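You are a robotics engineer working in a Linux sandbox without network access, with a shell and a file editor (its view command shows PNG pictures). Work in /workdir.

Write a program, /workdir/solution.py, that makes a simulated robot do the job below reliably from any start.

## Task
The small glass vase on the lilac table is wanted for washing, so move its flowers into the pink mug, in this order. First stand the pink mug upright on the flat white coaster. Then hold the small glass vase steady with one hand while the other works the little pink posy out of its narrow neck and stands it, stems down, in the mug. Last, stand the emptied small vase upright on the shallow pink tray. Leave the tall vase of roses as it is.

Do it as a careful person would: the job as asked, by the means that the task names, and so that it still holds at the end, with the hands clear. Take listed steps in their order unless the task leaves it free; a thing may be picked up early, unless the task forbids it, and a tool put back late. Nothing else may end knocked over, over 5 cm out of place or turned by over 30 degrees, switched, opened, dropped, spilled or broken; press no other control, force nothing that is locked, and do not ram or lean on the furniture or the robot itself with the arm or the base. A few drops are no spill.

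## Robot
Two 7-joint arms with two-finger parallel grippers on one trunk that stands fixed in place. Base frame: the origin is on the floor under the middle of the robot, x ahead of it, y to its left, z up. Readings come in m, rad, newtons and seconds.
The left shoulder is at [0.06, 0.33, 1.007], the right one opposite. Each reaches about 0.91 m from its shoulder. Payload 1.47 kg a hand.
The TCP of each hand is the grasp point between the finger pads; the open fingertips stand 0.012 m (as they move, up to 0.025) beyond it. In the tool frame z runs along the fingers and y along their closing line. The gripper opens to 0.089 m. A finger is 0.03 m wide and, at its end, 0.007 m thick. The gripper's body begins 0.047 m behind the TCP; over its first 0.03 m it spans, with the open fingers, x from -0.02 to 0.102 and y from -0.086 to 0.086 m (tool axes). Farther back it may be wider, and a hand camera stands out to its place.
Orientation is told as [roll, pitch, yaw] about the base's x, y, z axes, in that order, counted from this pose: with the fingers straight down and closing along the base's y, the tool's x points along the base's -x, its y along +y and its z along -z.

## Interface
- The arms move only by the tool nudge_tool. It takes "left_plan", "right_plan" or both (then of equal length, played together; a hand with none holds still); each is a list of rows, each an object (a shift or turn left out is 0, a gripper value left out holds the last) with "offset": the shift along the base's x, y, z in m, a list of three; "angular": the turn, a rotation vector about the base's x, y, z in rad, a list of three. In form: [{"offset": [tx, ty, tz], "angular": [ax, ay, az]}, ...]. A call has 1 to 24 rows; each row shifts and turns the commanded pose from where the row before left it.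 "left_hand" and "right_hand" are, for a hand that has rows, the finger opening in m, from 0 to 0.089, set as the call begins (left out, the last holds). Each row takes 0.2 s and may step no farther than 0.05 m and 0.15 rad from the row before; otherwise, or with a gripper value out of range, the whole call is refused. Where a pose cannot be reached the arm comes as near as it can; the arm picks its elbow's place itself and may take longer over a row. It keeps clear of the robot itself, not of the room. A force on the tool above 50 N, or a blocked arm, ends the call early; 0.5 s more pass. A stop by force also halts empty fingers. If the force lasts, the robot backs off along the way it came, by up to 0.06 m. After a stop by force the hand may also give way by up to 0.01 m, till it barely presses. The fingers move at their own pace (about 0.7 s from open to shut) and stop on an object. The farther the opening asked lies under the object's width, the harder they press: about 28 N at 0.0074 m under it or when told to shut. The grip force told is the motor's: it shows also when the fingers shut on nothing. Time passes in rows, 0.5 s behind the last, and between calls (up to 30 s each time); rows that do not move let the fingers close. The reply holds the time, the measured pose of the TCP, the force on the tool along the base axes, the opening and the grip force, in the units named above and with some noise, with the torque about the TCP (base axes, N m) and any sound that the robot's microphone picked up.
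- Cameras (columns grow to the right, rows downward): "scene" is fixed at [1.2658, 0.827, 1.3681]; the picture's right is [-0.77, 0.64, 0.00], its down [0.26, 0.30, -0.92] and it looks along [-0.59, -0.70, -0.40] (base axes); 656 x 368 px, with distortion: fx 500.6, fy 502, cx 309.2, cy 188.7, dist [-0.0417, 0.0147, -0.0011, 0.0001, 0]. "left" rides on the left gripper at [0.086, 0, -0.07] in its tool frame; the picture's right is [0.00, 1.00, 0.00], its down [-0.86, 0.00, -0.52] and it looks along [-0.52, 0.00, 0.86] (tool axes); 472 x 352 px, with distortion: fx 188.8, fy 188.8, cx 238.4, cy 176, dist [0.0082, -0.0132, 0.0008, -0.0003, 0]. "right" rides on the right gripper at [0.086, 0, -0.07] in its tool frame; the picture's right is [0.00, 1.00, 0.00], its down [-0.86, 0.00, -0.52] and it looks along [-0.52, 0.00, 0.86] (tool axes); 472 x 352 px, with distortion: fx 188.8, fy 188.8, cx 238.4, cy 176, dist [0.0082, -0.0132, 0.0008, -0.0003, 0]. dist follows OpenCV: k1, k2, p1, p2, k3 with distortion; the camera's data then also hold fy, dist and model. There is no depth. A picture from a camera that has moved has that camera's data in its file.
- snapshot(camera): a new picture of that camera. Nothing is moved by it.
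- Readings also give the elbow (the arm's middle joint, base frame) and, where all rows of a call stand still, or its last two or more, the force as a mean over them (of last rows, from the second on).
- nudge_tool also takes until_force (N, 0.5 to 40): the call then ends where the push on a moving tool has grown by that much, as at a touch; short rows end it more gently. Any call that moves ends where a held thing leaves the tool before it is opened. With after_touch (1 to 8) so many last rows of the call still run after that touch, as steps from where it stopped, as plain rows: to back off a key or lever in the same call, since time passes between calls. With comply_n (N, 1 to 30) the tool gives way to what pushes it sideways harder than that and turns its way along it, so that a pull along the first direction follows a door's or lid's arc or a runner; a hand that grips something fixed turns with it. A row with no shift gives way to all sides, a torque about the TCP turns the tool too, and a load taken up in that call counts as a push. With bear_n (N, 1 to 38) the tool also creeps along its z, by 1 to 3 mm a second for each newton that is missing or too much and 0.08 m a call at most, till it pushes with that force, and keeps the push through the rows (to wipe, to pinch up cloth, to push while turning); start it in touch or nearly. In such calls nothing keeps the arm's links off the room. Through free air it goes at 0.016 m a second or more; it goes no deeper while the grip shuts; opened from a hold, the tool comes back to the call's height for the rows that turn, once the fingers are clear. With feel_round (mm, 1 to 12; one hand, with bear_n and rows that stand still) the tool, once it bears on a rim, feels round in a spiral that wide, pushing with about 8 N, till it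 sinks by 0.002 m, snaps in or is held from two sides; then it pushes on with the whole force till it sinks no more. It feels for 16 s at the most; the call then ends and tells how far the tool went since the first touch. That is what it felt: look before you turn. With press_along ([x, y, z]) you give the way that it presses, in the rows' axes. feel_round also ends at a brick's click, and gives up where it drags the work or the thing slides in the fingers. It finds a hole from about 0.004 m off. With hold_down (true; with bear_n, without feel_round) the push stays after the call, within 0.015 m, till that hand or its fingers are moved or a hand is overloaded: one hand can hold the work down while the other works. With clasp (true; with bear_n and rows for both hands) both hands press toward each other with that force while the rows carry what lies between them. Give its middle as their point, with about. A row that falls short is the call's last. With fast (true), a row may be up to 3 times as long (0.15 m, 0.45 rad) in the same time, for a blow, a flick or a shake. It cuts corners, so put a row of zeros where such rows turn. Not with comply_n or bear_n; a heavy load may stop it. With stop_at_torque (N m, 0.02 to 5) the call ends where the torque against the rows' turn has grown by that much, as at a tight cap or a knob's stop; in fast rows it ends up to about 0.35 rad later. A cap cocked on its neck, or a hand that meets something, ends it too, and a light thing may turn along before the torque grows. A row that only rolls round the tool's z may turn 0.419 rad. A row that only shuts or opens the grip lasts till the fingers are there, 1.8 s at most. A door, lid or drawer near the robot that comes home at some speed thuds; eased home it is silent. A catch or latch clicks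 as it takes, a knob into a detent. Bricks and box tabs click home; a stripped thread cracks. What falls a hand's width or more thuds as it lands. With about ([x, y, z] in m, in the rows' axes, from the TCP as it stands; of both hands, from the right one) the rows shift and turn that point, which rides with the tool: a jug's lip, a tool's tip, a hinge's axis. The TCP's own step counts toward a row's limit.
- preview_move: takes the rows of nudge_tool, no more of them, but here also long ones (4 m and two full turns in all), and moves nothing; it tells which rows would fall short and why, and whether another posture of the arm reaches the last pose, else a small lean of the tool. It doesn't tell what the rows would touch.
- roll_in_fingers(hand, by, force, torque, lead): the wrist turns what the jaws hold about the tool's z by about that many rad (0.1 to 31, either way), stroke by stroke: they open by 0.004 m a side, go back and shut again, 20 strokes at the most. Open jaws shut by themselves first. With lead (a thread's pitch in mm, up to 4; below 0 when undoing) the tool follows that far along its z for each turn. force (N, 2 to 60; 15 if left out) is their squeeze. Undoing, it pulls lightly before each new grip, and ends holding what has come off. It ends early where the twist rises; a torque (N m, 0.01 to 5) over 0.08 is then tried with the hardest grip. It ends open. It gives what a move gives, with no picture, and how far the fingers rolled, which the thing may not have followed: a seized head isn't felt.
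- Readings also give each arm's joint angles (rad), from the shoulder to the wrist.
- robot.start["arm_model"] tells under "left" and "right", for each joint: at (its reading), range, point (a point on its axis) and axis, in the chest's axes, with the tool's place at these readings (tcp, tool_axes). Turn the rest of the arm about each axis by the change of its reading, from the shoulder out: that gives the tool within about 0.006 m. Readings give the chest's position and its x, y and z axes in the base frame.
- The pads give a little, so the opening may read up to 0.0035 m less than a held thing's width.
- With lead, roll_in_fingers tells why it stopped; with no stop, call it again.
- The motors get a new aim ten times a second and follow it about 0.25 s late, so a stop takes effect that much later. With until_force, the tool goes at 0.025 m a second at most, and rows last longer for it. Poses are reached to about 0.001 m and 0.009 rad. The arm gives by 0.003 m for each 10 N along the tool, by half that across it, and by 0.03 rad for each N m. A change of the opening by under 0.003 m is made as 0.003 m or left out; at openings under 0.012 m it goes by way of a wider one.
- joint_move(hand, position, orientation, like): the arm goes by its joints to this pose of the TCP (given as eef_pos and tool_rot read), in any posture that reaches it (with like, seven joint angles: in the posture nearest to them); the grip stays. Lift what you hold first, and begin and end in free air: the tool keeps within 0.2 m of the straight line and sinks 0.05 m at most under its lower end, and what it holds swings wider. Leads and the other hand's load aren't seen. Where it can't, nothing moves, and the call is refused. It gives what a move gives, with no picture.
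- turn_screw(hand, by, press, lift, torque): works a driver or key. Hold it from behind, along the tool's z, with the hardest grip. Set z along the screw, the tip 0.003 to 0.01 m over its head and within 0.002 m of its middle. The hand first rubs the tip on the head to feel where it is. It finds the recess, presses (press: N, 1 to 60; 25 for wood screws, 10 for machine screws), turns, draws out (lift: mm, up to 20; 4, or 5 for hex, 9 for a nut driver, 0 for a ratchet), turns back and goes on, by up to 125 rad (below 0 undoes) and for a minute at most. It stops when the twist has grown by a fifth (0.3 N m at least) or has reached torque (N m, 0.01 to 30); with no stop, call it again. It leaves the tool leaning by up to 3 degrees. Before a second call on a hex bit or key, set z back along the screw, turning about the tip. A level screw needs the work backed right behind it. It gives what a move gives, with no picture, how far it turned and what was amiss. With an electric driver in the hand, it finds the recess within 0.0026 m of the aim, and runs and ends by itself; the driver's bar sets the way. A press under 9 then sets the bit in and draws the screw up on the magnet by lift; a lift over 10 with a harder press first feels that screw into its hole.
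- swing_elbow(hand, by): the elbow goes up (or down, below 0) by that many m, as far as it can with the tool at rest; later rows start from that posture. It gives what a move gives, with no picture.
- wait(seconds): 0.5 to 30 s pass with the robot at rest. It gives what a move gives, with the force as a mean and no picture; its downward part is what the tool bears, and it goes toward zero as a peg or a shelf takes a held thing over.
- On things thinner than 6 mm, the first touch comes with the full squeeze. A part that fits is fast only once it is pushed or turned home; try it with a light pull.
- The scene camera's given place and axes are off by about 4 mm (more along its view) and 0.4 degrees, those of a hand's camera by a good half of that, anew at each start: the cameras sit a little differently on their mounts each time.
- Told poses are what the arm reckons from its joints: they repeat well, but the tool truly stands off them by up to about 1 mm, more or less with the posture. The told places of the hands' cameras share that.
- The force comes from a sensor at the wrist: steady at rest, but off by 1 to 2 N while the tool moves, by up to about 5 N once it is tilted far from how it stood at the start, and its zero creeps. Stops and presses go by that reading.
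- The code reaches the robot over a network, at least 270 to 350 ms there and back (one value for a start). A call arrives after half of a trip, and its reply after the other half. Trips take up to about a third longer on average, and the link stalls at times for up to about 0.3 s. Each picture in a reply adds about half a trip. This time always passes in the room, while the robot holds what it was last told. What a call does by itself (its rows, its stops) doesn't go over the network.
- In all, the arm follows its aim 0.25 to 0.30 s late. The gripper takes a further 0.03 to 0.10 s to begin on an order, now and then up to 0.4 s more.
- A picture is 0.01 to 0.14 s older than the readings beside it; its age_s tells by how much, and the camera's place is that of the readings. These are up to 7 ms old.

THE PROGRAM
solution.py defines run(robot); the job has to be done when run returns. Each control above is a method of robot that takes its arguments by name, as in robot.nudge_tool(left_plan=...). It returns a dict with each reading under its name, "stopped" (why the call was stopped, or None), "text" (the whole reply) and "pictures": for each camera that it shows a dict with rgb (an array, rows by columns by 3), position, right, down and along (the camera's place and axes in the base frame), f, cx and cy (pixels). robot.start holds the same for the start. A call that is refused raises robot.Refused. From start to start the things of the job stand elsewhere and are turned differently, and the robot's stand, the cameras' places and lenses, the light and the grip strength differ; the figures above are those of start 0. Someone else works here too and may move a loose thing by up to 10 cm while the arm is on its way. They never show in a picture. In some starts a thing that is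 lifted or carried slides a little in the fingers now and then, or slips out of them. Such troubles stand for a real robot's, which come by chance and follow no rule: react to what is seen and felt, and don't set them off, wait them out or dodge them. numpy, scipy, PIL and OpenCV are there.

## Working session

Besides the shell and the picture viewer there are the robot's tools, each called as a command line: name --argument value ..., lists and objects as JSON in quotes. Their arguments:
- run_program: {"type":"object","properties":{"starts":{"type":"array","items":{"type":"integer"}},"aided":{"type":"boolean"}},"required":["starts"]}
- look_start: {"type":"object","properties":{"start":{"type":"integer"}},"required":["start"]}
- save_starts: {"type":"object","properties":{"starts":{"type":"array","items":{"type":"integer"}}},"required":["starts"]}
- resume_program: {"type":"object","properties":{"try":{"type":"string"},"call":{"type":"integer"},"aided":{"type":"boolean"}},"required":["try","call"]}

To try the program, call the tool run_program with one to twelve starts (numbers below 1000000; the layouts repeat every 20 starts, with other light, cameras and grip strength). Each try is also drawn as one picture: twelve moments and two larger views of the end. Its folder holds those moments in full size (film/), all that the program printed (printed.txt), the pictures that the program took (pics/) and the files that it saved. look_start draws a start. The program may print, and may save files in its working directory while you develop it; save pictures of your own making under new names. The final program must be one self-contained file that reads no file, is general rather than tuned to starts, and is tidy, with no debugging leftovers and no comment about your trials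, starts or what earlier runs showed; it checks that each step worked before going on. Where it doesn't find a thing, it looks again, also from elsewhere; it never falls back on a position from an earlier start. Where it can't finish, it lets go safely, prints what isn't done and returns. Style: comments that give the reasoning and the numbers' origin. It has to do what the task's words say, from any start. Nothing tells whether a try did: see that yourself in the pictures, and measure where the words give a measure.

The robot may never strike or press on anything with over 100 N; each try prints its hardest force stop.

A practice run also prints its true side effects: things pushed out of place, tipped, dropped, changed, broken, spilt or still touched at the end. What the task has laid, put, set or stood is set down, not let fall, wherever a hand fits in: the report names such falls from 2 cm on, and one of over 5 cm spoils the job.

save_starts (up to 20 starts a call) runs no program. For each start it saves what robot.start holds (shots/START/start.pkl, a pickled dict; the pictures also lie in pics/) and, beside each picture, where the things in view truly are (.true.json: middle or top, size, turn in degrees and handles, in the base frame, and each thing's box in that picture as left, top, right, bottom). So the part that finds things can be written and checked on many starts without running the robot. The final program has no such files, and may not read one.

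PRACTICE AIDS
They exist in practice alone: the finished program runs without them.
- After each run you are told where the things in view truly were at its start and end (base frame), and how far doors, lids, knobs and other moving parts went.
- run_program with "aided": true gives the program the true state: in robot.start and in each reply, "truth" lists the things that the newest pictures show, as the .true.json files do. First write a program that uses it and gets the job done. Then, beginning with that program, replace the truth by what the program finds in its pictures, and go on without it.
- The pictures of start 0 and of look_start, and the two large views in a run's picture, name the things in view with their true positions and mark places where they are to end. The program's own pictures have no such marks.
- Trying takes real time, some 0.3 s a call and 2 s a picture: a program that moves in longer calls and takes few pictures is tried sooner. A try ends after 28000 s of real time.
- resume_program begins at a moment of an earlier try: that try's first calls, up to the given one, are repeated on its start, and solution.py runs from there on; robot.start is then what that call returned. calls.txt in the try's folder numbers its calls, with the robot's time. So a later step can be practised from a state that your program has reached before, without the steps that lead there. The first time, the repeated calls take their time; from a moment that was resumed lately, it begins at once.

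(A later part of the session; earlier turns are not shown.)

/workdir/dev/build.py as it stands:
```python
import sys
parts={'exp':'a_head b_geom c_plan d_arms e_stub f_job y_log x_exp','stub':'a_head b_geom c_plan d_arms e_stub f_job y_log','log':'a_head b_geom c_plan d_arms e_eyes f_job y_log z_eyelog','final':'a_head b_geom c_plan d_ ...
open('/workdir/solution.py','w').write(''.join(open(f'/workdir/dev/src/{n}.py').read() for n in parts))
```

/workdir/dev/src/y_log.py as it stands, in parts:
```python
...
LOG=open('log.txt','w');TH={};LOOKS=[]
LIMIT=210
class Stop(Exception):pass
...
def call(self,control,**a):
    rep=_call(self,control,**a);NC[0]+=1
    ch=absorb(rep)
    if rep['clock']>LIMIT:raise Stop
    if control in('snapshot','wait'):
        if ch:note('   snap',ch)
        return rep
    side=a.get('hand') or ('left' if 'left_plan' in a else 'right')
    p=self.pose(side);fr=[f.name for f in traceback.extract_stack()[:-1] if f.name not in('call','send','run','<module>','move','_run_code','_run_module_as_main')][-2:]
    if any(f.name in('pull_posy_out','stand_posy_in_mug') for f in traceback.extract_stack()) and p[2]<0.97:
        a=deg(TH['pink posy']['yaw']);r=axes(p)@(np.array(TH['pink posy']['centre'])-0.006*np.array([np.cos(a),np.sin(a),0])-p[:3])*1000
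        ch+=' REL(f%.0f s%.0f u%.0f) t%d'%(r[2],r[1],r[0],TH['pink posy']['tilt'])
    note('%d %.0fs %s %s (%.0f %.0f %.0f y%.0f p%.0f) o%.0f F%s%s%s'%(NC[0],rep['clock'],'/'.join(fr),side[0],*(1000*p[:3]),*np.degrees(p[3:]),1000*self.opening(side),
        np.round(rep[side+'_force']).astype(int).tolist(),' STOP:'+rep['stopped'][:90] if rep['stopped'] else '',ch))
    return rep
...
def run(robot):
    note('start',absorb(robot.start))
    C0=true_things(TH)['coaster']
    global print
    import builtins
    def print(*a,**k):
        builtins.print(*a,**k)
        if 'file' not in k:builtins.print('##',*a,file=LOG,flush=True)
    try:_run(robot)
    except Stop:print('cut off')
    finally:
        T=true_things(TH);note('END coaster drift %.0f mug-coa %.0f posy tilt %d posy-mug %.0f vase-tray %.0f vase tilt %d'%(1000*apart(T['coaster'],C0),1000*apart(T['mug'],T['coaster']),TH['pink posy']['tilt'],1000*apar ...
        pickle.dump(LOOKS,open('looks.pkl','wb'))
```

```bash
cd /workdir; python3 - <<'E'
s=open('dev/src/y_log.py').read()
s=s.replace("if rep['clock']>LIMIT:raise Stop","if self.readings['clock']>LIMIT:raise Stop")
s=s.replace("    except Stop:print('cut off')\n","    except Stop:print('cut off')\n    except Exception:traceback.print_exc(file=LOG);print('CRASH')\n")
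open('dev/src/y_log.py','w').write(s)
E
python3 dev/build.py exp; python3 -c "import ast;ast.parse(open('solution.py').read())"; cat dev/rel.py dev/drift.py dev/key.sh dev/cam.py; tail -5 runs/024*21/log.txt
```

```text
import sys,re,glob
for d in sorted(glob.glob('/workdir/runs/%s*'%sys.argv[1]),key=lambda s:int(s.split('start')[-1])):
    L=open(d+'/log.txt').read().split('\n');o=[];seats=sum('seat_mug' in l and 'close_on' in l or 'close_on/fingers' in l for l in L)
    prev=None
    for l in L:
        m=re.search(r' o(\d+) F.*REL\((.*)\) (t\d+)',l)
        if m:
            e='o%s:%s %s'%m.groups();v=re.search(r'vase\[.*?\] y-?\d+ (t\d+)',l)
            if v:e+=' V'+v[1]
            if e!=prev:o.append(e)
            prev=e
    print(d.split('_')[-1],'grips',seats,'|',' | '.join(o if len(sys.argv)>2 else o[1:4]+o[-4:]))
    for l in L:
        if re.match('##|END|preview',l) and 'Done:' not in l:print('   ',l[:170])
import sys,re,glob,numpy as np
for d in sorted(glob.glob('/workdir/runs/%s*'%sys.argv[1]),key=lambda s:int(s.split('start')[-1])):
    out=[];c0=None;last=-99;t=0
    for l in open(d+'/log.txt'):
        m=re.match(r'\d+ (\d+)s',l)
        if m:t=int(m[1])
        m=re.search(r'coa\[(\S+) (\S+) ',l)
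        if m:
            c=np.array([int(m[1]),int(m[2])])
            if c0 is None:c0=c;continue
            e='%ds(%d,%d)'%(t,*(c-c0))
            if t-last>=10:out.append(e);last=t
    print(d.split('_')[-1],*out,'last',e if out else '','end %ds'%t)
#!/bin/bash
# key lines of the logs of a run number
for d in $(ls -d /workdir/runs/$1*|sort -V); do echo "== $(basename $d)"; grep -E "${2:-^##|^END|refuses}" $d/log.txt | sed -E 's/ (coa|mug)\[[^]]*\] y-?[0-9]+ t[01]\b//g' | cut -c1-${3:-200}; done
import numpy as np, json, cv2
from PIL import Image
def load(png):
    d=json.load(open(png[:-4]+'.json')); d={k:(np.array(v) if isinstance(v,list) else v) for k,v in d.items()}
    d['rgb']=np.array(Image.open(png).convert('RGB')); return d
def project(p,X):
    D=np.asarray(X)-p['position']; z=D@p['along']; x=D@p['right']/z; y=D@p['down']/z
    k1,k2,p1,p2,k3=p['dist']; r2=x*x+y*y; k=1+r2*(k1+r2*(k2+r2*k3))
    return np.stack([p['f']*(x*k+2*p1*x*y+p2*(r2+2*x*x))+p['cx'],p['fy']*(y*k+p1*(r2+2*y*y)+2*p2*x*y)+p['cy']],-1)
start  mug[584 -262 809] y-1 t1 coa[709 -283 764] y-93 t0 vase[750 -60 795] y-90 t0 posy[750 -66 835] y-90 t0 tray[650 120 768] y-90 t1
## BIAS 0.018
1 2s _run/unfold l (430 270 1040 y-32 p36) o89 F[-1, 0, 0]
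2 8s _run/unfold r (430 -270 1040 y32 p36) o89 F[-1, 0, 0]
END coaster drift 0 mug-coa 146 posy tilt 0 posy-mug 269 vase-tray 206 vase tilt 0
```

run_program --starts '[21,43,25,27,29,33,40,26,28,32,36,38]' --aided true

```text
start 21: the program ran to its end; ended at 124 s after 86 calls; force stops 0; side effects: none; picture: runs/025_start21/film.png
truly, at the start (base frame, m): mug middle [0.584, -0.262, 0.809], turned -1.0 degrees; coaster middle [0.709, -0.283, 0.764], turned -93.0 degrees; small glass vase middle [0.75, -0.06, 0.795], turned -90.0 degrees; pink posy middle [0.75, -0.066, 0.835], turned -90.0 degrees; staff mug top [0.566, -0.262, 0.768], turned -1.0 degrees; nib drying tray middle [0.65, 0.12, 0.768], turned -90.0 degrees
truly, at the end (base frame, m): mug middle [0.725, -0.285, 0.813], turned 24.0 degrees; coaster middle [0.711, -0.284, 0.763], turned -95.0 degrees; small glass vase middle [0.65, 0.12, 0.799], turned -90.0 degrees; pink posy middle [0.704, -0.305, 0.839], turned -159.0 degrees; staff mug top [0.709, -0.291, 0.772], turned 24.0 degrees; nib drying tray middle [0.65, 0.12, 0.768], turned -90.0 degrees
Done: the posy stands in the mug on the coaster, the vase on the tray.

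start 43: the program ran to its end; ended at 155 s after 108 calls; force stops 0; side effects: none; picture: runs/025_start43/film.png
truly, at the start (base frame, m): mug middle [0.503, -0.165, 0.809], turned 151.0 degrees; coaster middle [0.821, -0.059, 0.763], turned 99.0 degrees; small glass vase middle [0.75, 0.04, 0.795], turned -90.0 degrees; pink posy middle [0.75, 0.034, 0.835], turned -90.0 degrees; staff mug top [0.519, -0.174, 0.768], turned 151.0 degrees; nib drying tray middle [0.65, 0.22, 0.768], turned -90.0 degrees
truly, at the end (base frame, m): mug middle [0.829, -0.049, 0.812], turned 61.0 degrees; coaster middle [0.822, -0.06, 0.763], turned 99.0 degrees; small glass vase middle [0.649, 0.22, 0.799], turned -91.0 degrees; pink posy middle [0.818, -0.075, 0.842], turned -36.0 degrees; staff mug top [0.82, -0.065, 0.772], turned 61.0 degrees; nib drying tray middle [0.65, 0.22, 0.768], turned -90.0 degrees
Starting over: the vase slipped from the left hand.
Done: the posy stands in the mug on the coaster, the vase on the tray.

start 25: the program ran to its end; ended at 119 s after 86 calls; force stops 0; side effects: none; picture: runs/025_start25/film.png
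truly, at the start (base frame, m): mug middle [0.499, -0.074, 0.808], turned 45.0 degrees; coaster middle [0.709, -0.182, 0.764], turned -93.0 degrees; small glass vase middle [0.75, 0.04, 0.795], turned -90.0 degrees; pink posy middle [0.75, 0.034, 0.835], turned -90.0 degrees; staff mug top [0.486, -0.087, 0.768], turned 45.0 degrees; nib drying tray middle [0.65, 0.22, 0.768], turned -90.0 degrees
truly, at the end (base frame, m): mug middle [0.713, -0.182, 0.813], turned 40.0 degrees; coaster middle [0.704, -0.186, 0.763], turned -93.0 degrees; small glass vase middle [0.651, 0.219, 0.799], turned -25.0 degrees; pink posy middle [0.695, -0.217, 0.851], turned 179.0 degrees; staff mug top [0.699, -0.193, 0.772], turned 40.0 degrees; nib drying tray middle [0.65, 0.22, 0.768], turned -91.0 degrees
Done: the posy stands in the mug on the coaster, the vase on the tray.

start 27: the program ran to its end; ended at 125 s after 87 calls; force stops 0; side effects: none; picture: runs/025_start27/film.png
truly, at the start (base frame, m): mug middle [0.551, -0.084, 0.808], turned 126.0 degrees; coaster middle [0.709, -0.182, 0.764], turned -92.0 degrees; small glass vase middle [0.75, 0.04, 0.795], turned -90.0 degrees; pink posy middle [0.75, 0.034, 0.835], turned -90.0 degrees; staff mug top [0.561, -0.098, 0.768], turned 126.0 degrees; nib drying tray middle [0.65, 0.22, 0.768], turned -90.0 degrees
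truly, at the end (base frame, m): mug middle [0.718, -0.177, 0.813], turned 36.0 degrees; coaster middle [0.707, -0.182, 0.763], turned -93.0 degrees; small glass vase middle [0.65, 0.22, 0.799], turned -25.0 degrees; pink posy middle [0.676, -0.189, 0.852], turned -116.0 degrees; staff mug top [0.703, -0.187, 0.772], turned 36.0 degrees; nib drying tray middle [0.65, 0.22, 0.768], turned -90.0 degrees
Done: the posy stands in the mug on the coaster, the vase on the tray.

start 29: the program ran to its end; ended at 214 s after 148 calls; force stops 0; side effects: coaster was pushed out of place; picture: runs/025_start29/film.png
truly, at the start (base frame, m): mug middle [0.489, 0.081, 0.808], turned -68.0 degrees; coaster middle [0.809, -0.07, 0.763], turned 10.0 degrees; small glass vase middle [0.75, 0.04, 0.795], turned -90.0 degrees; pink posy middle [0.75, 0.034, 0.835], turned -90.0 degrees; staff mug top [0.482, 0.098, 0.768], turned -68.0 degrees; nib drying tray middle [0.65, 0.221, 0.768], turned -90.0 degrees
truly, at the end (base frame, m): mug middle [0.833, 0.116, 0.813], turned 8.0 degrees; coaster middle [0.821, 0.099, 0.763], turned 21.0 degrees; small glass vase middle [0.662, 0.0, 0.795], turned -111.0 degrees; pink posy middle [0.669, 0.006, 0.838], turned -150.0 degrees; staff mug top [0.815, 0.113, 0.772], turned 8.0 degrees; nib drying tray middle [0.65, 0.221, 0.768], turned -90.0 degrees
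Starting over: there is no way to the mug.
cut off

start 33: the program ran to its end; ended at 198 s after 139 calls; force stops 0; side effects: coaster was pushed out of place; picture: runs/025_start33/film.png
truly, at the start (base frame, m): mug middle [0.52, -0.106, 0.809], turned 164.0 degrees; coaster middle [0.708, -0.131, 0.764], turned -91.0 degrees; small glass vase middle [0.75, 0.09, 0.795], turned -90.0 degrees; pink posy middle [0.75, 0.084, 0.835], turned -90.0 degrees; staff mug top [0.538, -0.112, 0.768], turned 164.0 degrees; nib drying tray middle [0.65, 0.27, 0.768], turned -90.0 degrees
truly, at the end (base frame, m): mug middle [0.928, -0.268, 0.811], turned 52.0 degrees; coaster middle [0.919, -0.275, 0.762], turned -124.0 degrees; small glass vase middle [0.649, 0.271, 0.799], turned -111.0 degrees; pink posy middle [0.908, -0.291, 0.839], turned -133.0 degrees; staff mug top [0.917, -0.282, 0.771], turned 52.0 degrees; nib drying tray middle [0.65, 0.27, 0.768], turned -90.0 degrees
Starting over: there is no way to the mug's place.
Starting over: the vase slipped from the left hand.
Done: the posy stands in the mug on the coaster, the vase on the tray.

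start 40: the program ran to its end; ended at 212 s after 159 calls; force stops 0; side effects: bud vase is still touched; picture: runs/025_start40/film.png
truly, at the start (base frame, m): mug middle [0.629, 0.008, 0.808], turned -119.0 degrees; coaster middle [0.608, -0.141, 0.763], turned -130.0 degrees; small glass vase middle [0.8, -0.01, 0.795], turned -90.0 degrees; pink posy middle [0.8, -0.016, 0.835], turned -90.0 degrees; staff mug top [0.638, 0.024, 0.768], turned -119.0 degrees; nib drying tray middle [0.7, 0.17, 0.768], turned -90.0 degrees
truly, at the end (base frame, m): mug middle [0.581, -0.131, 0.813], turned 47.0 degrees; coaster middle [0.572, -0.141, 0.763], turned -103.0 degrees; small glass vase middle [0.81, -0.076, 0.795], turned -115.0 degrees; pink posy middle [0.808, -0.083, 0.835], turned -114.0 degrees; nib drying tray middle [0.7, 0.17, 0.768], turned -90.0 degrees
truly, parts that move: lilac table near leaf first support bar slides from 0 (shut) to 420 (open) mm: 0 at the start, 0 to 0 on the way, 0 at the end; lilac table near leaf second support bar slides from 0 (shut) to 420 (open) mm: 0 at the start, 0 to 0 on the way, 0 at the end
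cut off

start 26: the program ran to its end; ended at 174 s after 121 calls; force stops 0; side effects: coaster was pushed out of place; picture: runs/025_start26/film.png
truly, at the start (base frame, m): mug middle [0.587, -0.155, 0.809], turned 68.0 degrees; coaster middle [0.755, -0.068, 0.763], turned 35.0 degrees; small glass vase middle [0.75, 0.04, 0.795], turned -90.0 degrees; pink posy middle [0.75, 0.034, 0.835], turned -90.0 degrees; staff mug top [0.58, -0.173, 0.768], turned 68.0 degrees; nib drying tray middle [0.65, 0.22, 0.768], turned -90.0 degrees
truly, at the end (base frame, m): mug middle [0.765, 0.012, 0.812], turned 44.0 degrees; coaster middle [0.758, 0.004, 0.763], turned 42.0 degrees; small glass vase middle [0.651, 0.219, 0.799], turned -78.0 degrees; pink posy middle [0.76, -0.023, 0.852], turned -154.0 degrees; staff mug top [0.752, -0.001, 0.772], turned 44.0 degrees; nib drying tray middle [0.65, 0.22, 0.768], turned -90.0 degrees
Done: the posy stands in the mug on the coaster, the vase on the tray.

start 28: the program ran to its end; ended at 161 s after 109 calls; force stops 0; side effects: none; picture: runs/025_start28/film.png
truly, at the start (base frame, m): mug middle [0.498, 0.118, 0.808], turned -155.0 degrees; coaster middle [0.674, -0.084, 0.764], turned 89.0 degrees; small glass vase middle [0.75, 0.14, 0.795], turned -90.0 degrees; pink posy middle [0.75, 0.134, 0.835], turned -90.0 degrees; staff mug top [0.514, 0.126, 0.768], turned -155.0 degrees; nib drying tray middle [0.65, 0.32, 0.768], turned -90.0 degrees
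truly, at the end (base frame, m): mug middle [0.676, -0.076, 0.813], turned 88.0 degrees; coaster middle [0.674, -0.084, 0.763], turned 82.0 degrees; small glass vase middle [0.649, 0.319, 0.799], turned -84.0 degrees; pink posy middle [0.675, -0.119, 0.851], turned -170.0 degrees; staff mug top [0.676, -0.093, 0.772], turned 88.0 degrees; nib drying tray middle [0.65, 0.32, 0.768], turned -90.0 degrees
Done: the posy stands in the mug on the coaster, the vase on the tray.

start 32: the program ran to its end; ended at 150 s after 109 calls; force stops 0; side effects: none; picture: runs/025_start32/film.png
truly, at the start (base frame, m): mug middle [0.506, -0.014, 0.808], turned 86.0 degrees; coaster middle [0.637, -0.003, 0.763], turned -104.0 degrees; small glass vase middle [0.75, 0.09, 0.795], turned -90.0 degrees; pink posy middle [0.75, 0.084, 0.835], turned -90.0 degrees; staff mug top [0.505, -0.032, 0.768], turned 86.0 degrees; nib drying tray middle [0.65, 0.27, 0.768], turned -90.0 degrees
truly, at the end (base frame, m): mug middle [0.65, 0.003, 0.812], turned 49.0 degrees; coaster middle [0.642, -0.004, 0.763], turned -104.0 degrees; small glass vase middle [0.65, 0.27, 0.799], turned -30.0 degrees; pink posy middle [0.628, -0.017, 0.842], turned -121.0 degrees; staff mug top [0.639, -0.011, 0.772], turned 49.0 degrees; nib drying tray middle [0.65, 0.27, 0.768], turned -90.0 degrees
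Done: the posy stands in the mug on the coaster, the vase on the tray.

start 36: the program ran to its end; ended at 169 s after 123 calls; force stops 0; side effects: none; picture: runs/025_start36/film.png
truly, at the start (base frame, m): mug middle [0.649, -0.093, 0.808], turned -57.0 degrees; coaster middle [0.703, -0.278, 0.764], turned -15.0 degrees; small glass vase middle [0.8, -0.06, 0.795], turned -90.0 degrees; pink posy middle [0.8, -0.066, 0.835], turned -90.0 degrees; staff mug top [0.639, -0.078, 0.768], turned -57.0 degrees; nib drying tray middle [0.7, 0.12, 0.768], turned -90.0 degrees
truly, at the end (base frame, m): mug middle [0.717, -0.285, 0.813], turned 28.0 degrees; coaster middle [0.705, -0.285, 0.763], turned -18.0 degrees; small glass vase middle [0.7, 0.121, 0.799], turned -135.0 degrees; pink posy middle [0.692, -0.307, 0.839], turned 166.0 degrees; staff mug top [0.701, -0.293, 0.772], turned 28.0 degrees; nib drying tray middle [0.7, 0.12, 0.768], turned -90.0 degrees
truly, parts that move: lilac table near leaf first support bar slides from 0 (shut) to 420 (open) mm: 0 at the start, 0 to 0 on the way, 0 at the end; lilac table near leaf second support bar slides from 0 (shut) to 420 (open) mm: 0 at the start, 0 to 0 on the way, 0 at the end
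Done: the posy stands in the mug on the coaster, the vase on the tray.

start 38: the program ran to its end; ended at 188 s after 134 calls; force stops 0; side effects: none; picture: runs/025_start38/film.png
truly, at the start (base frame, m): mug middle [0.547, -0.142, 0.809], turned 155.0 degrees; coaster middle [0.786, -0.064, 0.763], turned 91.0 degrees; small glass vase middle [0.75, 0.04, 0.795], turned -90.0 degrees; pink posy middle [0.75, 0.034, 0.835], turned -90.0 degrees; staff mug top [0.564, -0.15, 0.768], turned 155.0 degrees; nib drying tray middle [0.65, 0.22, 0.768], turned -90.0 degrees
truly, at the end (base frame, m): mug middle [0.799, -0.053, 0.812], turned 66.0 degrees; coaster middle [0.793, -0.062, 0.763], turned 92.0 degrees; small glass vase middle [0.65, 0.22, 0.799], turned -88.0 degrees; pink posy middle [0.791, -0.093, 0.851], turned -171.0 degrees; staff mug top [0.792, -0.069, 0.772], turned 66.0 degrees; nib drying tray middle [0.65, 0.22, 0.768], turned -90.0 degrees
Done: the posy stands in the mug on the coaster, the vase on the tray.
```

```bash
cd /workdir; python3 dev/rel.py 025; python3 dev/drift.py 025
```

```text
start21 grips 2 | o62:f6 s4 u3 t29 | o33:f7 s0 u4 t28 | o27:f13 s-1 u2 t7 | o26:f14 s-1 u2 t4 | o55:f21 s7 u-10 t15 | o89:f23 s20 u-4 t16 | o89:f120 s15 u-7 t4
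    ## BIAS 0.018
    END coaster drift 2 mug-coa 9 posy tilt 4 posy-mug 13 vase-tray 0 vase tilt 1
start25 grips 2 | o62:f-0 s-3 u-6 t20 | o33:f3 s1 u-2 t21 | o33:f9 s-1 u-3 t3 | o33:f9 s-1 u-3 t1 | o55:f16 s5 u-9 t8 | o89:f14 s21 u-1 t8 | o89:f108 s18 u4 t6
    ## BIAS 0.024
    END coaster drift 6 mug-coa 10 posy tilt 6 posy-mug 23 vase-tray 1 vase tilt 1
start26 grips 4 | o62:f-0 s-3 u-7 t20 | o33:f2 s-0 u-1 t22 | o33:f8 s-0 u-3 t4 | o33:f10 s-1 u-2 t1 | o55:f16 s6 u-9 t9 | o89:f14 s21 u-0 t10 | o89:f110 s19 u6 t6
    ## BIAS 0.018
    END coaster drift 72 mug-coa 8 posy tilt 5 posy-mug 23 vase-tray 1 vase tilt 1
start27 grips 2 | o62:f6 s4 u3 t28 | o17:f7 s-0 u12 t19 | o17:f8 s-0 u11 t4 | o16:f8 s-0 u11 t5 | o55:f10 s-7 u-4 t5 | o89:f10 s-24 u-1 t16 | o89:f110 s-19 u6 t7
    ## BIAS 0.024
    END coaster drift 2 mug-coa 8 posy tilt 7 posy-mug 27 vase-tray 0 vase tilt 1
start28 grips 3 | o62:f2 s-3 u-6 t22 | o33:f3 s1 u-1 t21 | o33:f9 s-1 u-3 t1 | o33:f9 s-0 u-4 t1 | o55:f15 s7 u-10 t8 | o89:f11 s24 u-2 t8 | o89:f107 s19 u6 t5
    ## BIAS 0.018
    END coaster drift 0 mug-coa 11 posy tilt 5 posy-mug 24 vase-tray 1 vase tilt 1
start29 grips 6 | o62:f0 s-4 u-5 t22 | o33:f3 s-0 u-1 t22 | o33:f8 s-1 u-2 t4 | o62:f79 s-1 u-8 t1 | o62:f0 s-4 u-5 t22 | o33:f3 s-0 u-1 t22 | o33:f8 s-1 u-2 t4
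    ## BIAS 0.024
    preview refuses right (0.48 0.10 0.83 y-15 p30) (0.48 0.10 0.86 y-15 p30) (0.72 -0.11 0.86 y69 p30) (0.81 -0.07 0.86 y69 p30) (0.81 -0.07 0.84 y69 p30)
    preview refuses right (0.48 0.10 0.83 y-15 p35) (0.48 0.10 0.86 y-15 p35) (0.72 -0.11 0.86 y69 p35) (0.81 -0.07 0.86 y69 p35) (0.81 -0.07 0.84 y69 p35)
    preview refuses right (0.48 0.10 0.83 y-15 p30) (0.48 0.10 0.86 y-15 p30) (0.72 -0.11 0.86 y32 p30) (0.81 -0.07 0.86 y79 p30) (0.81 -0.07 0.84 y79 p30)
    preview refuses right (0.48 0.10 0.83 y-15 p40) (0.48 0.10 0.86 y-15 p40) (0.72 -0.11 0.86 y69 p40) (0.81 -0.07 0.86 y69 p40) (0.81 -0.07 0.84 y69 p40)
    preview refuses right (0.48 0.10 0.83 y-15 p45) (0.48 0.10 0.86 y-15 p45) (0.72 -0.11 0.86 y69 p45) (0.81 -0.07 0.86 y69 p45) (0.81 -0.07 0.84 y69 p45)
    ## Starting over: there is no way to the mug.
    ## cut off
    END coaster drift 169 mug-coa 16 posy tilt 21 posy-mug 166 vase-tray 221 vase tilt 0
start32 grips 3 | o62:f-2 s-4 u-8 t19 | o34:f3 s1 u-3 t21 | o34:f9 s-1 u-4 t3 | o34:f7 s-1 u-4 t3 | o55:f11 s2 u-11 t8 | o89:f17 s-5 u-35 t5 | o89:f111 s-6 u-4 t5
    ## BIAS 0.012
    END coaster drift 5 mug-coa 9 posy tilt 5 posy-mug 11 vase-tray 0 vase tilt 1
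start33 grips 4 | o62:f4 s8 u-1 t27 | o36:f6 s-1 u1 t26 | o34:f11 s0 u-1 t8 | o32:f14 s-1 u-0 t4 | o55:f11 s1 u-2 t4 | o89:f10 s7 u-6 t7 | o89:f121 s0 u-7 t6
    ## BIAS 0.024
    ## Starting over: there is no way to the mug's place.
    ## Starting over: the vase slipped from the left hand.
    END coaster drift 255 mug-coa 8 posy tilt 6 posy-mug 12 vase-tray 1 vase tilt 1
start36 grips 4 | o62:f-2 s-4 u-8 t16 | o34:f3 s0 u-1 t22 | o33:f8 s-1 u-2 t4 | o33:f9 s-1 u-3 t1 | o55:f14 s4 u-10 t7 | o89:f14 s16 u-5 t5 | o89:f112 s11 u-8 t4
    ## BIAS 0.024
    END coaster drift 7 mug-coa 10 posy tilt 4 posy-mug 15 vase-tray 1 vase tilt 1
start38 grips 5 | o62:f0 s-2 u-8 t18 | o34:f3 s1 u-2 t21 | o34:f9 s-0 u-3 t4 | o33:f9 s-0 u-2 t3 | o55:f15 s7 u-10 t7 | o89:f12 s21 u-3 t6 | o89:f108 s19 u5 t4
    ## BIAS 0.018
    END coaster drift 7 mug-coa 9 posy tilt 4 posy-mug 23 vase-tray 0 vase tilt 1
start40 grips 8 | 
    ## BIAS 0.012
    ## cut off
    END coaster drift 36 mug-coa 6 posy tilt 0 posy-mug 248 vase-tray 269 vase tilt 0
start43 grips 3 | o62:f4 s4 u-3 t24 | o26:f4 s4 u5 t21 | o18:f9 s0 u6 t1 | o18:f9 s0 u7 t1 | o55:f7 s1 u-4 t6 | o89:f9 s4 u-31 t7 | o89:f106 s1 u-3 t3
    ## BIAS 0.012
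    ## Starting over: the vase slipped from the left hand.
    END coaster drift 1 mug-coa 6 posy tilt 3 posy-mug 10 vase-tray 1 vase tilt 1
start21 98s(2,-1) last 98s(2,-1) end 122s
start25 91s(-5,-4) last 91s(-5,-4) end 117s
start26 33s(2,-1) 49s(5,-1) 70s(5,4) 80s(5,17) 98s(5,25) 108s(3,37) 118s(4,46) 130s(1,63) last 139s(3,72) end 172s
start27 98s(-2,0) last 98s(-2,0) end 123s
start28 74s(1,0) last 74s(1,0) end 159s
start29 40s(1,2) 55s(6,15) 69s(10,25) 84s(17,27) 97s(16,31) 107s(15,36) 117s(14,38) 127s(13,41) 140s(16,61) 150s(16,83) 162s(16,110) 175s(16,143) 188s(17,168) 201s(13,170) last 201s(13,170) end 209s
start32 31s(2,-1) last 40s(6,-1) end 148s
start33 26s(76,-43) last 33s(211,-144) end 197s
start36 31s(2,-2) 46s(4,-2) 130s(6,-3) 141s(2,-6) last 141s(2,-6) end 168s
start38 35s(2,0) 48s(7,5) 60s(7,5) 94s(7,3) last 94s(7,3) end 186s
start40 33s(-2,-1) 47s(-8,-1) 62s(-17,-1) 77s(-22,1) 90s(-25,-2) 100s(-28,-3) 122s(-30,-3) 155s(-32,-2) 187s(-36,1) last 187s(-36,1) end 208s
start43 last  end 153s
```

```bash
cd /workdir; sed -n 1,75p runs/025_start33/log.txt | cut -c1-190
```

```text
start  mug[520 -106 809] y164 t1 coa[708 -131 764] y-91 t0 vase[750 90 795] y-90 t0 posy[750 84 835] y-90 t0 tray[650 270 768] y-90 t1
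## BIAS 0.024
1 2s _run/unfold l (430 270 1039 y-32 p36) o89 F[0, 0, -1]
2 5s _run/unfold r (430 -271 1040 y32 p36) o89 F[0, 0, 0]
look 0
6 12s take/approach r (582 -122 960 y164 p60) o89 F[0, 0, 0]
look 1
10 14s take/approach r (582 -124 907 y165 p60) o89 F[0, 0, 0]
look 2
14 20s transfer/take r (542 -111 835 y164 p60) o89 F[0, 0, 0]
15 22s close_on/fingers r (542 -112 835 y164 p60) o77 F[0, 0, 0]
16 26s deliver/carry r (705 -134 859 y37 p60) o78 F[-1, 0, 0] mug[723 -120 809] y37 t0 coa[784 -174 763] y-102 t1
look 3
20 30s deliver/carry r (781 -176 858 y32 p60) o78 F[0, -1, -2] mug[801 -164 808] y32 t0 coa[852 -225 762] y-122 t0
look 4
24 33s deliver/carry r (850 -225 858 y27 p60) o78 F[0, 0, -3] mug[870 -215 808] y27 t1 coa[919 -275 762] y-124 t0
look 5
## Starting over: there is no way to the mug's place.
28 40s _run/withdraw r (578 -118 861 y136 p60) o78 F[1, 0, 2] mug[562 -102 809] y136 t0
29 42s _run/withdraw r (543 -110 842 y164 p60) o77 F[0, -1, 14] mug[522 -105 808] y164 t1
30 44s let_go/fingers r (543 -110 842 y165 p60) o89 F[0, 0, 0]
31 47s withdraw/back_off r (582 -122 907 y165 p60) o89 F[0, 0, 0]
32 52s withdraw/go_home r (430 -270 1040 y32 p36) o89 F[0, 0, 0]
33 53s let_go/fingers l (430 270 1040 y-32 p36) o89 F[0, 0, 0]
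34 55s withdraw/go_home l (430 270 1041 y-32 p36) o89 F[0, 0, 0]
look 6
38 60s take/approach r (594 -165 975 y135 p30) o89 F[0, 0, 1]
look 7
42 63s take/approach r (593 -164 874 y135 p30) o89 F[0, 0, 0]
look 8
46 69s transfer/take r (542 -113 834 y135 p30) o89 F[0, 0, 0]
47 70s close_on/fingers r (542 -113 835 y135 p30) o78 F[0, 0, 0]
48 76s deliver/carry r (917 -275 859 y24 p30) o78 F[0, 0, -3] mug[933 -260 832] y52 t1
look 9
52 78s seat_mug/set_down r (912 -282 859 y24 p30) o78 F[0, 0, -3] mug[928 -266 832] y52 t1
53 81s set_down/lower_until_touch r (912 -282 838 y24 p30) o78 F[0, 0, -2] STOP:stopped in row 10 (right hand): the force on the tool changed by as much as was asked; the mug[928 -267 812] y
54 83s let_go/fingers r (912 -282 838 y24 p30) o89 F[0, 0, 0]
look 10
look 11
62 91s deliver/back_off r (844 -312 881 y24 p30) o89 F[0, 0, 0]
63 95s deliver/go_home r (432 -270 1040 y32 p36) o89 F[0, 0, 0]
look 12
67 99s take/approach l (678 147 994 y-38 p7) o89 F[0, 0, -1]
look 13
71 104s take/approach l (677 147 831 y-38 p7) o89 F[-1, 0, 0]
look 14
75 108s move_posy/take l (741 96 806 y-38 p7) o89 F[-1, 0, 0]
76 110s close_on/fingers l (741 97 806 y-38 p7) o58 F[-1, 0, -1]
77 112s move_posy/lower_until_touch l (742 97 806 y-38 p7) o58 F[0, 0, 0] STOP:stopped in row 4 (left hand): the force on the tool changed by as much as was asked; the c
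78 115s pull_posy_out/approach r (729 11 1000 y75 p0) o62 F[0, 0, -1]
look 15
82 120s pull_posy_out/approach r (729 14 842 y75 p-0) o62 F[0, 0, 0] REL(f79 s0 u-8) t0
look 16
86 124s move_posy/pull_posy_out r (753 104 846 y75 p-0) o62 F[0, 0, 0] posy[763 100 845] y-74 t27 REL(f4 s8 u-1) t27
87 126s pull_posy_out/fingers r (753 104 846 y75 p0) o36 F[-1, -1, 0] posy[755 104 847] y-76 t26 REL(f6 s-1 u1) t26
88 131s pull_posy_out/carry r (751 85 924 y75 p-0) o34 F[0, 0, -1] posy[755 89 923] y-81 t8 REL(f11 s0 u-1) t8
look 17
92 138s stand_posy_in_mug/carry r (909 -287 956 y32 p-0) o34 F[0, 0, -1] posy[915 -287 956] y-125 t8 REL(f11 s0 u-0) t8
look 18
96 142s stand_posy_in_mug/carry r (910 -287 877 y32 p-0) o34 F[0, 0, 0] posy[916 -287 877] y-124 t8 REL(f11 s1 u-0) t8
97 144s stand_posy_in_mug/carry r (889 -300 876 y32 p0) o32 F[1, 0, -1] posy[897 -297 876] y-128 t4 REL(f14 s-1 u-0) t4
98 145s stand_posy_in_mug/fingers r (889 -301 876 y32 p0) o55 F[0, 0, -1] posy[895 -301 874] y-124 t4 REL(f11 s1 u-2) t4
99 147s stand_posy_in_mug/fingers r (889 -301 876 y32 p0) o89 F[0, 0, -1] posy[897 -306 870] y-127 t7 REL(f10 s7 u-6) t7
100 150s pp/stand_posy_in_mug r (809 -350 846 y32 p0) o89 F[0, 0, -1] posy[908 -291 839] y-133 t6 REL(f121 s0 u-7) t6
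101 154s stand_posy_in_mug/go_home r (430 -271 1040 y32 p36) o89 F[0, 0, 0]
look 19
105 157s deliver/carry l (710 152 830 y-34 p7) o50 F[0, 0, -1] STOP:stopped in row 6 (left hand): the held thing left the tool; the commanded pose is now the  vase[749 100 795] y-109 t0
## Starting over: the vase slipped from the left hand.
106 158s let_go/fingers r (430 -271 1040 y32 p36) o89 F[0, 0, 0]
107 159s withdraw/go_home r (430 -270 1040 y32 p36) o89 F[0, 0, 0]
108 161s let_go/fingers l (710 152 830 y-34 p7) o88 F[0, 0, 0]
109 164s withdraw/back_off l (643 198 855 y-34 p7) o88 F[0, 0, 0]
110 167s withdraw/go_home l (430 270 1039 y-32 p36) o88 F[0, 0, 0]
look 20
114 172s take/approach l (668 142 989 y-27 p14) o88 F[0, 0, -1]
```

```bash
cd /workdir; grep -n -B8 -A12 'slipped' runs/025_start43/log.txt | cut -c1-200; grep -n -B8 -A6 'slipped' runs/025_start33/log.txt | cut -c1-200
```

```text
40-65 95s stand_posy_in_mug/carry r (813 -71 877 y49 p-0) o18 F[-2, 2, -4] posy[824 -68 884] y-32 t1 REL(f9 s0 u7) t1
41-66 96s stand_posy_in_mug/carry r (806 -79 877 y49 p0) o18 F[-2, 2, -4] posy[817 -76 884] y-32 t1 REL(f9 s0 u7) t1
42-67 98s stand_posy_in_mug/fingers r (806 -79 877 y48 p0) o55 F[-2, 2, -4] posy[816 -78 873] y-34 t6 REL(f7 s1 u-4) t6
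43-68 100s stand_posy_in_mug/fingers r (806 -79 877 y48 p0) o89 F[-2, 2, -4] posy[820 -78 846] y-33 t7 REL(f9 s4 u-31) t7
44-69 103s pp/stand_posy_in_mug r (742 -150 845 y48 p-0) o89 F[-2, 3, -4] posy[818 -75 842] y-36 t3 REL(f106 s1 u-3) t3
45-70 106s stand_posy_in_mug/go_home r (430 -270 1040 y32 p36) o89 F[-2, 1, -1]
46-look 13
47-74 110s deliver/carry l (715 105 831 y-68 p7) o50 F[0, 0, 0] STOP:stopped in row 6 (left hand): the held thing left the tool; the commanded pose is now the  vase[746 46 795] y-85 t0
48:## Starting over: the vase slipped from the left hand.
49-75 111s let_go/fingers r (430 -270 1040 y32 p36) o89 F[-2, 0, -1]
50-76 112s withdraw/go_home r (430 -270 1040 y32 p36) o89 F[-2, 0, -2]
51-77 114s let_go/fingers l (715 105 831 y-67 p7) o89 F[0, 1, 0]
52-78 117s withdraw/back_off l (685 179 856 y-67 p7) o89 F[0, 1, 0]
53-79 120s withdraw/go_home l (430 270 1040 y-32 p36) o89 F[0, 1, 0]
54-look 14
55-83 125s take/approach l (664 87 987 y-27 p14) o89 F[-1, 1, 0]
56-look 15
57-87 129s take/approach l (663 87 832 y-27 p14) o89 F[0, 1, 0]
58-look 16
59-91 134s transfer/take l (736 51 805 y-26 p14) o89 F[-1, 1, 0]
60-92 136s close_on/fingers l (736 51 805 y-26 p14) o58 F[0, 1, 0]
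60-96 142s stand_posy_in_mug/carry r (910 -287 877 y32 p-0) o34 F[0, 0, 0] posy[916 -287 877] y-124 t8 REL(f11 s1 u-0) t8
61-97 144s stand_posy_in_mug/carry r (889 -300 876 y32 p0) o32 F[1, 0, -1] posy[897 -297 876] y-128 t4 REL(f14 s-1 u-0) t4
62-98 145s stand_posy_in_mug/fingers r (889 -301 876 y32 p0) o55 F[0, 0, -1] posy[895 -301 874] y-124 t4 REL(f11 s1 u-2) t4
63-99 147s stand_posy_in_mug/fingers r (889 -301 876 y32 p0) o89 F[0, 0, -1] posy[897 -306 870] y-127 t7 REL(f10 s7 u-6) t7
64-100 150s pp/stand_posy_in_mug r (809 -350 846 y32 p0) o89 F[0, 0, -1] posy[908 -291 839] y-133 t6 REL(f121 s0 u-7) t6
65-101 154s stand_posy_in_mug/go_home r (430 -271 1040 y32 p36) o89 F[0, 0, 0]
66-look 19
67-105 157s deliver/carry l (710 152 830 y-34 p7) o50 F[0, 0, -1] STOP:stopped in row 6 (left hand): the held thing left the tool; the commanded pose is now the  vase[749 100 795] y-109 t0
68:## Starting over: the vase slipped from the left hand.
69-106 158s let_go/fingers r (430 -271 1040 y32 p36) o89 F[0, 0, 0]
70-107 159s withdraw/go_home r (430 -270 1040 y32 p36) o89 F[0, 0, 0]
71-108 161s let_go/fingers l (710 152 830 y-34 p7) o88 F[0, 0, 0]
72-109 164s withdraw/back_off l (643 198 855 y-34 p7) o88 F[0, 0, 0]
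73-110 167s withdraw/go_home l (430 270 1039 y-32 p36) o88 F[0, 0, 0]
74-look 20
```

```bash
cd /workdir; grep -v '^look' runs/025_start26/log.txt | sed -n 9,62p | sed -E 's/STOP:stopped[^;]*;[^[]*(mug|coa|vase|posy)/STOP \1/; s/ REL.*//' | cut -c1-170
```

```text
16 26s deliver/carry r (755 -70 858 y70 p55) o78 F[0, -1, -4] mug[769 -54 833] y42 t1
20 29s seat_mug/set_down r (749 -76 859 y70 p55) o78 F[1, -1, -4] mug[763 -60 834] y42 t1
21 32s set_down/lower_until_touch r (749 -76 838 y70 p55) o78 F[0, -1, -2] STOP mug[763 -60 813] y42 t1
22 33s let_go/fingers r (749 -76 837 y70 p55) o89 F[0, -1, -1] coa[757 -69 763] y35 t0
   snap  mug[768 -64 812] y42 t0 coa[760 -71 763] y35 t0
30 41s deliver/seat_mug r (752 -79 838 y70 p55) o89 F[0, -1, -1]
31 43s close_on/fingers r (753 -79 838 y70 p55) o78 F[1, -1, -1]
32 45s seat_mug/carry r (753 -79 845 y70 p55) o78 F[0, -1, -4] mug[767 -63 819] y42 t0
33 47s set_down/lower_until_touch r (754 -80 838 y70 p55) o78 F[0, -1, -2] STOP mug[768 -64 813] y42 t0
34 49s let_go/fingers r (754 -80 837 y70 p55) o89 F[0, -1, -1]
   snap  mug[768 -62 812] y43 t0 coa[760 -69 763] y36 t0
42 58s deliver/back_off r (737 -126 907 y70 p55) o89 F[0, -1, -1] mug[768 -59 813] y42 t0 coa[760 -67 763] y36 t0
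43 61s deliver/go_home r (430 -270 1040 y32 p36) o89 F[1, -1, -2]
47 66s take/approach l (672 88 987 y-32 p14) o89 F[0, -1, 0]
51 70s take/approach l (671 88 833 y-32 p14) o89 F[0, -1, 0] mug[768 -56 812] y43 t0 coa[760 -64 763] y37 t0
55 75s transfer/take l (741 47 806 y-32 p14) o89 F[0, -1, 0] mug[768 -51 812] y43 t0 coa[760 -59 763] y38 t0
56 78s close_on/fingers l (740 47 806 y-32 p14) o58 F[0, -1, 0] mug[768 -46 813] y43 t0 coa[760 -54 763] y38 t0
57 80s deliver/carry l (628 35 831 y-52 p14) o58 F[0, -1, -1] mug[768 -44 812] y43 t0 coa[760 -51 763] y38 t0 vase[635 25 821] y-110 t0 posy[633 19 861] y-110 t0
   snap  mug[768 -42 812] y43 t0
61 85s set_down/lower_until_touch l (628 34 805 y-52 p14) o58 F[-1, -1, 1] STOP mug[767 -38 812] y43 t0 coa[760 -46 763] y38 t0 vase[635 25 795] y-110 t0 posy[633 18 835]
62 87s let_go/fingers l (628 34 805 y-52 p14) o89 F[0, -1, 0]
63 90s deliver/back_off l (578 98 830 y-52 p14) o89 F[0, -1, 0]
64 93s deliver/go_home l (430 270 1041 y-32 p36) o89 F[0, 0, 0]
68 98s take/approach l (585 102 993 y-57 p7) o89 F[-1, -1, 0] mug[769 -35 812] y43 t0 coa[760 -43 763] y39 t0
72 102s take/approach l (586 102 832 y-57 p7) o89 F[-1, -1, 0] mug[768 -30 812] y43 t0 coa[759 -39 763] y39 t0
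   snap  coa[759 -37 763] y39 t0
76 108s move_posy/take l (628 34 806 y-57 p7) o89 F[-1, -1, 0] mug[766 -23 812] y44 t0 coa[758 -31 763] y39 t0
77 110s close_on/fingers l (628 35 806 y-57 p7) o58 F[-1, -1, 0] mug[766 -18 812] y44 t0 coa[758 -27 763] y40 t0
78 112s move_posy/lower_until_touch l (629 34 806 y-57 p7) o58 F[-1, -1, 1] STOP:stopped in row 4 (left hand): the force on the tool changed by as much as was asked; the 
79 114s pull_posy_out/approach r (596 -45 999 y61 p0) o62 F[2, -2, -3] mug[767 -16 812] y44 t0 coa[759 -25 763] y40 t0
83 118s pull_posy_out/approach r (597 -46 844 y61 p-0) o62 F[2, -2, -4] mug[767 -14 812] y44 t0 coa[759 -22 763] y40 t0
87 123s move_posy/pull_posy_out r (643 38 846 y61 p0) o62 F[2, -2, -4] mug[766 -9 813] y43 t0 coa[759 -17 763] y40 t0 posy[636 36 839] y-147 t20
88 125s pull_posy_out/fingers r (643 38 846 y61 p0) o33 F[2, -2, -3] mug[766 -5 812] y44 t0 coa[758 -13 763] y40 t0 posy[639 37 845] y-152 t22
89 130s pull_posy_out/carry r (636 18 925 y61 p0) o33 F[2, -2, -4] mug[764 4 813] y44 t0 coa[756 -5 763] y41 t0 posy[635 22 922] y-148 t4
   snap  mug[764 6 813] y43 t0 coa[756 -3 763] y41 t0
93 135s stand_posy_in_mug/carry r (748 -15 956 y69 p-0) o33 F[2, -2, -3] mug[766 9 813] y44 t0 coa[759 0 763] y41 t0 posy[746 -10 954] y-140 t4
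   snap  coa[759 2 763] y42 t0
97 139s stand_posy_in_mug/carry r (750 -11 877 y69 p0) o33 F[2, -2, -3] mug[766 13 813] y44 t0 coa[758 4 763] y42 t0 posy[747 -6 875] y-140 t4
98 142s stand_posy_in_mug/carry r (743 -28 876 y69 p0) o33 F[2, 0, -3] posy[741 -22 874] y-139 t1
99 143s stand_posy_in_mug/fingers r (743 -28 876 y69 p0) o55 F[2, -2, -3] posy[750 -18 867] y-144 t9
100 145s stand_posy_in_mug/fingers r (743 -28 876 y69 p0) o89 F[2, -2, -3] posy[763 -24 876] y-158 t10
101 149s pp/stand_posy_in_mug r (708 -116 846 y69 p0) o89 F[2, -2, -3] posy[760 -23 852] y-155 t6
102 153s stand_posy_in_mug/go_home r (431 -270 1040 y32 p36) o89 F[1, -1, -2]
106 158s deliver/carry l (639 225 831 y-25 p7) o58 F[0, -1, -1] vase[650 220 820] y-78 t0
110 162s set_down/lower_until_touch l (640 225 810 y-25 p7) o58 F[-1, 0, 1] STOP vase[651 219 799] y-78 t1
111 164s let_go/fingers l (640 225 810 y-25 p7) o89 F[0, 0, 0]
112 168s deliver/back_off l (566 258 835 y-24 p7) o89 F[0, 0, 0]
113 171s deliver/go_home l (429 269 1039 y-32 p36) o89 F[0, -1, 0]
114 172s go_home/unfold l (430 270 1040 y-32 p36) o89 F[0, 0, 0]
## Done: the posy stands in the mug on the coaster, the vase on the tray.
END coaster drift 72 mug-coa 8 posy tilt 5 posy-mug 23 vase-tray 1 vase tilt 1
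```

```bash
cd /workdir; grep -v '^look' runs/025_start29/log.txt | grep -v preview | sed -n 8,62p | sed -E 's/STOP:stopped[^;]*;[^[]*(mug|coa|vase|posy)/STOP \1/; s/ REL.*//; s/ (vase|posy)\[[^]]*\] y-?[0-9]+ t[0-9]+//g' | cut -c1-150
```

```text
15 27s close_on/fingers r (479 100 834 y-15 p55) o78 F[0, 0, 0]
16 33s deliver/carry r (808 -72 860 y59 p56) o78 F[0, 0, -3] mug[827 -66 834] y6 t1
20 35s seat_mug/set_down r (800 -74 859 y59 p56) o78 F[0, 0, -3] mug[820 -68 833] y6 t1
21 38s set_down/lower_until_touch r (801 -73 839 y59 p55) o78 F[0, 0, -1] STOP mug[820 -67 813] y6 t1
22 40s let_go/fingers r (801 -73 839 y59 p55) o89 F[0, 0, 0]
   snap  mug[820 -65 812] y6 t0
   snap  coa[810 -68 763] y10 t0
   snap  mug[822 -59 812] y7 t0 coa[812 -63 763] y11 t0
   snap  mug[822 -57 812] y7 t0 coa[812 -61 763] y11 t0
   snap  coa[812 -59 763] y11 t0
30 47s deliver/seat_mug r (801 -61 837 y59 p55) o89 F[0, 0, 0] mug[823 -53 813] y7 t0 coa[813 -56 763] y11 t0
31 49s close_on/fingers r (801 -62 838 y59 p55) o77 F[0, 0, 0]
32 50s seat_mug/carry r (802 -60 842 y59 p56) o77 F[0, 0, -3] mug[823 -51 817] y7 t1
33 51s seat_mug/set_down r (803 -63 842 y59 p56) o77 F[0, 0, -3] mug[824 -53 817] y7 t0
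34 53s set_down/lower_until_touch r (804 -62 838 y59 p55) o77 F[1, 0, 2] mug[825 -53 812] y7 t0
35 55s let_go/fingers r (804 -63 837 y59 p55) o89 F[0, 0, 0]
   snap  coa[815 -55 763] y12 t0
   snap  mug[827 -53 813] y8 t0
   snap  mug[829 -52 812] y8 t0 coa[817 -54 763] y12 t0
   snap  mug[829 -50 812] y8 t0
   snap  coa[818 -52 763] y12 t0
43 63s deliver/seat_mug r (810 -54 836 y59 p56) o89 F[1, -1, 0] mug[831 -46 813] y8 t0 coa[819 -49 763] y12 t0
44 64s close_on/fingers r (810 -54 837 y59 p56) o77 F[0, 0, 2] mug[831 -44 812] y8 t0 coa[819 -47 763] y12 t0
45 66s seat_mug/carry r (810 -54 842 y59 p56) o77 F[0, 0, -3] mug[831 -44 818] y8 t0
46 68s set_down/lower_until_touch r (810 -55 837 y59 p55) o77 F[0, 0, 0] mug[831 -45 813] y8 t1
47 69s let_go/fingers r (810 -56 835 y59 p55) o89 F[0, 0, 0]
   snap  mug[832 -43 812] y8 t0 coa[819 -45 763] y12 t0
   snap  mug[834 -41 812] y8 t0 coa[821 -43 763] y13 t0
   snap  mug[837 -40 812] y8 t0 coa[824 -42 763] y13 t0
   snap  mug[837 -42 812] y8 t0 coa[825 -44 763] y13 t0
55 77s deliver/seat_mug r (818 -48 838 y59 p56) o89 F[0, 0, 0] mug[839 -44 812] y8 t0 coa[826 -46 763] y13 t0
56 78s close_on/fingers r (818 -48 839 y59 p55) o77 F[1, -1, 2] mug[837 -42 812] y8 t0
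57 79s seat_mug/carry r (817 -47 842 y59 p56) o77 F[0, 0, -3] mug[836 -41 816] y8 t0
58 82s set_down/lower_until_touch r (817 -49 839 y59 p56) o77 F[0, 0, 1] STOP mug[836 -43 812] y8 t0
59 84s let_go/fingers r (817 -49 838 y59 p56) o89 F[0, -1, 0]
   snap  mug[836 -40 813] y9 t0 coa[826 -43 763] y14 t0
67 93s deliver/back_off r (792 -90 909 y59 p56) o89 F[0, 0, 0]
68 97s deliver/go_home r (431 -271 1040 y32 p36) o89 F[0, 0, 0] mug[835 -36 812] y10 t0 coa[825 -39 763] y15 t0
69 102s go_home/unfold r (430 -270 1041 y32 p36) o89 F[0, 0, 0] mug[835 -29 812] y11 t0 coa[824 -32 763] y16 t0
73 107s take/approach l (676 96 988 y-37 p14) o89 F[0, 0, 0] coa[824 -34 763] y16 t0
   snap  mug[834 -31 812] y12 t0
77 111s take/approach l (676 95 831 y-37 p14) o89 F[0, 0, 0]
81 117s transfer/take l (740 47 805 y-37 p14) o89 F[0, 0, 0] mug[834 -29 812] y12 t0 coa[823 -32 763] y17 t0
82 119s close_on/fingers l (740 47 805 y-37 p14) o58 F[0, 0, 0]
83 122s deliver/carry l (654 10 831 y-58 p14) o58 F[0, 0, -1]
87 127s set_down/lower_until_touch l (655 10 805 y-58 p14) o58 F[0, 0, 0] STOP mug[833 -25 812] y13 t0 coa[822 -29 763] y18 t0
88 129s let_go/fingers l (654 10 805 y-58 p14) o89 F[0, 0, 0] coa[823 -27 763] y18 t0
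89 132s deliver/back_off l (612 77 830 y-58 p14) o89 F[0, 0, 0] mug[834 -17 812] y14 t0 coa[823 -21 763] y19 t0
90 135s deliver/go_home l (430 270 1040 y-32 p36) o89 F[0, 0, 0] mug[833 -12 812] y15 t0 coa[822 -16 763] y21 t0
   snap  mug[833 -10 812] y15 t0 coa[822 -14 763] y21 t0
94 140s take/approach l (612 78 996 y-58 p7) o89 F[0, 0, 0] mug[835 -5 812] y15 t0 coa[825 -9 763] y21 t0
   snap  mug[836 -3 813] y15 t0 coa[825 -7 763] y21 t0
   snap  mug[836 -1 812] y15 t0
98 144s take/approach l (612 78 830 y-58 p7) o89 F[0, 0, 0] mug[836 5 812] y16 t0 coa[825 0 763] y22 t0
   snap  mug[835 7 812] y16 t0 coa[825 2 763] y22 t0
```

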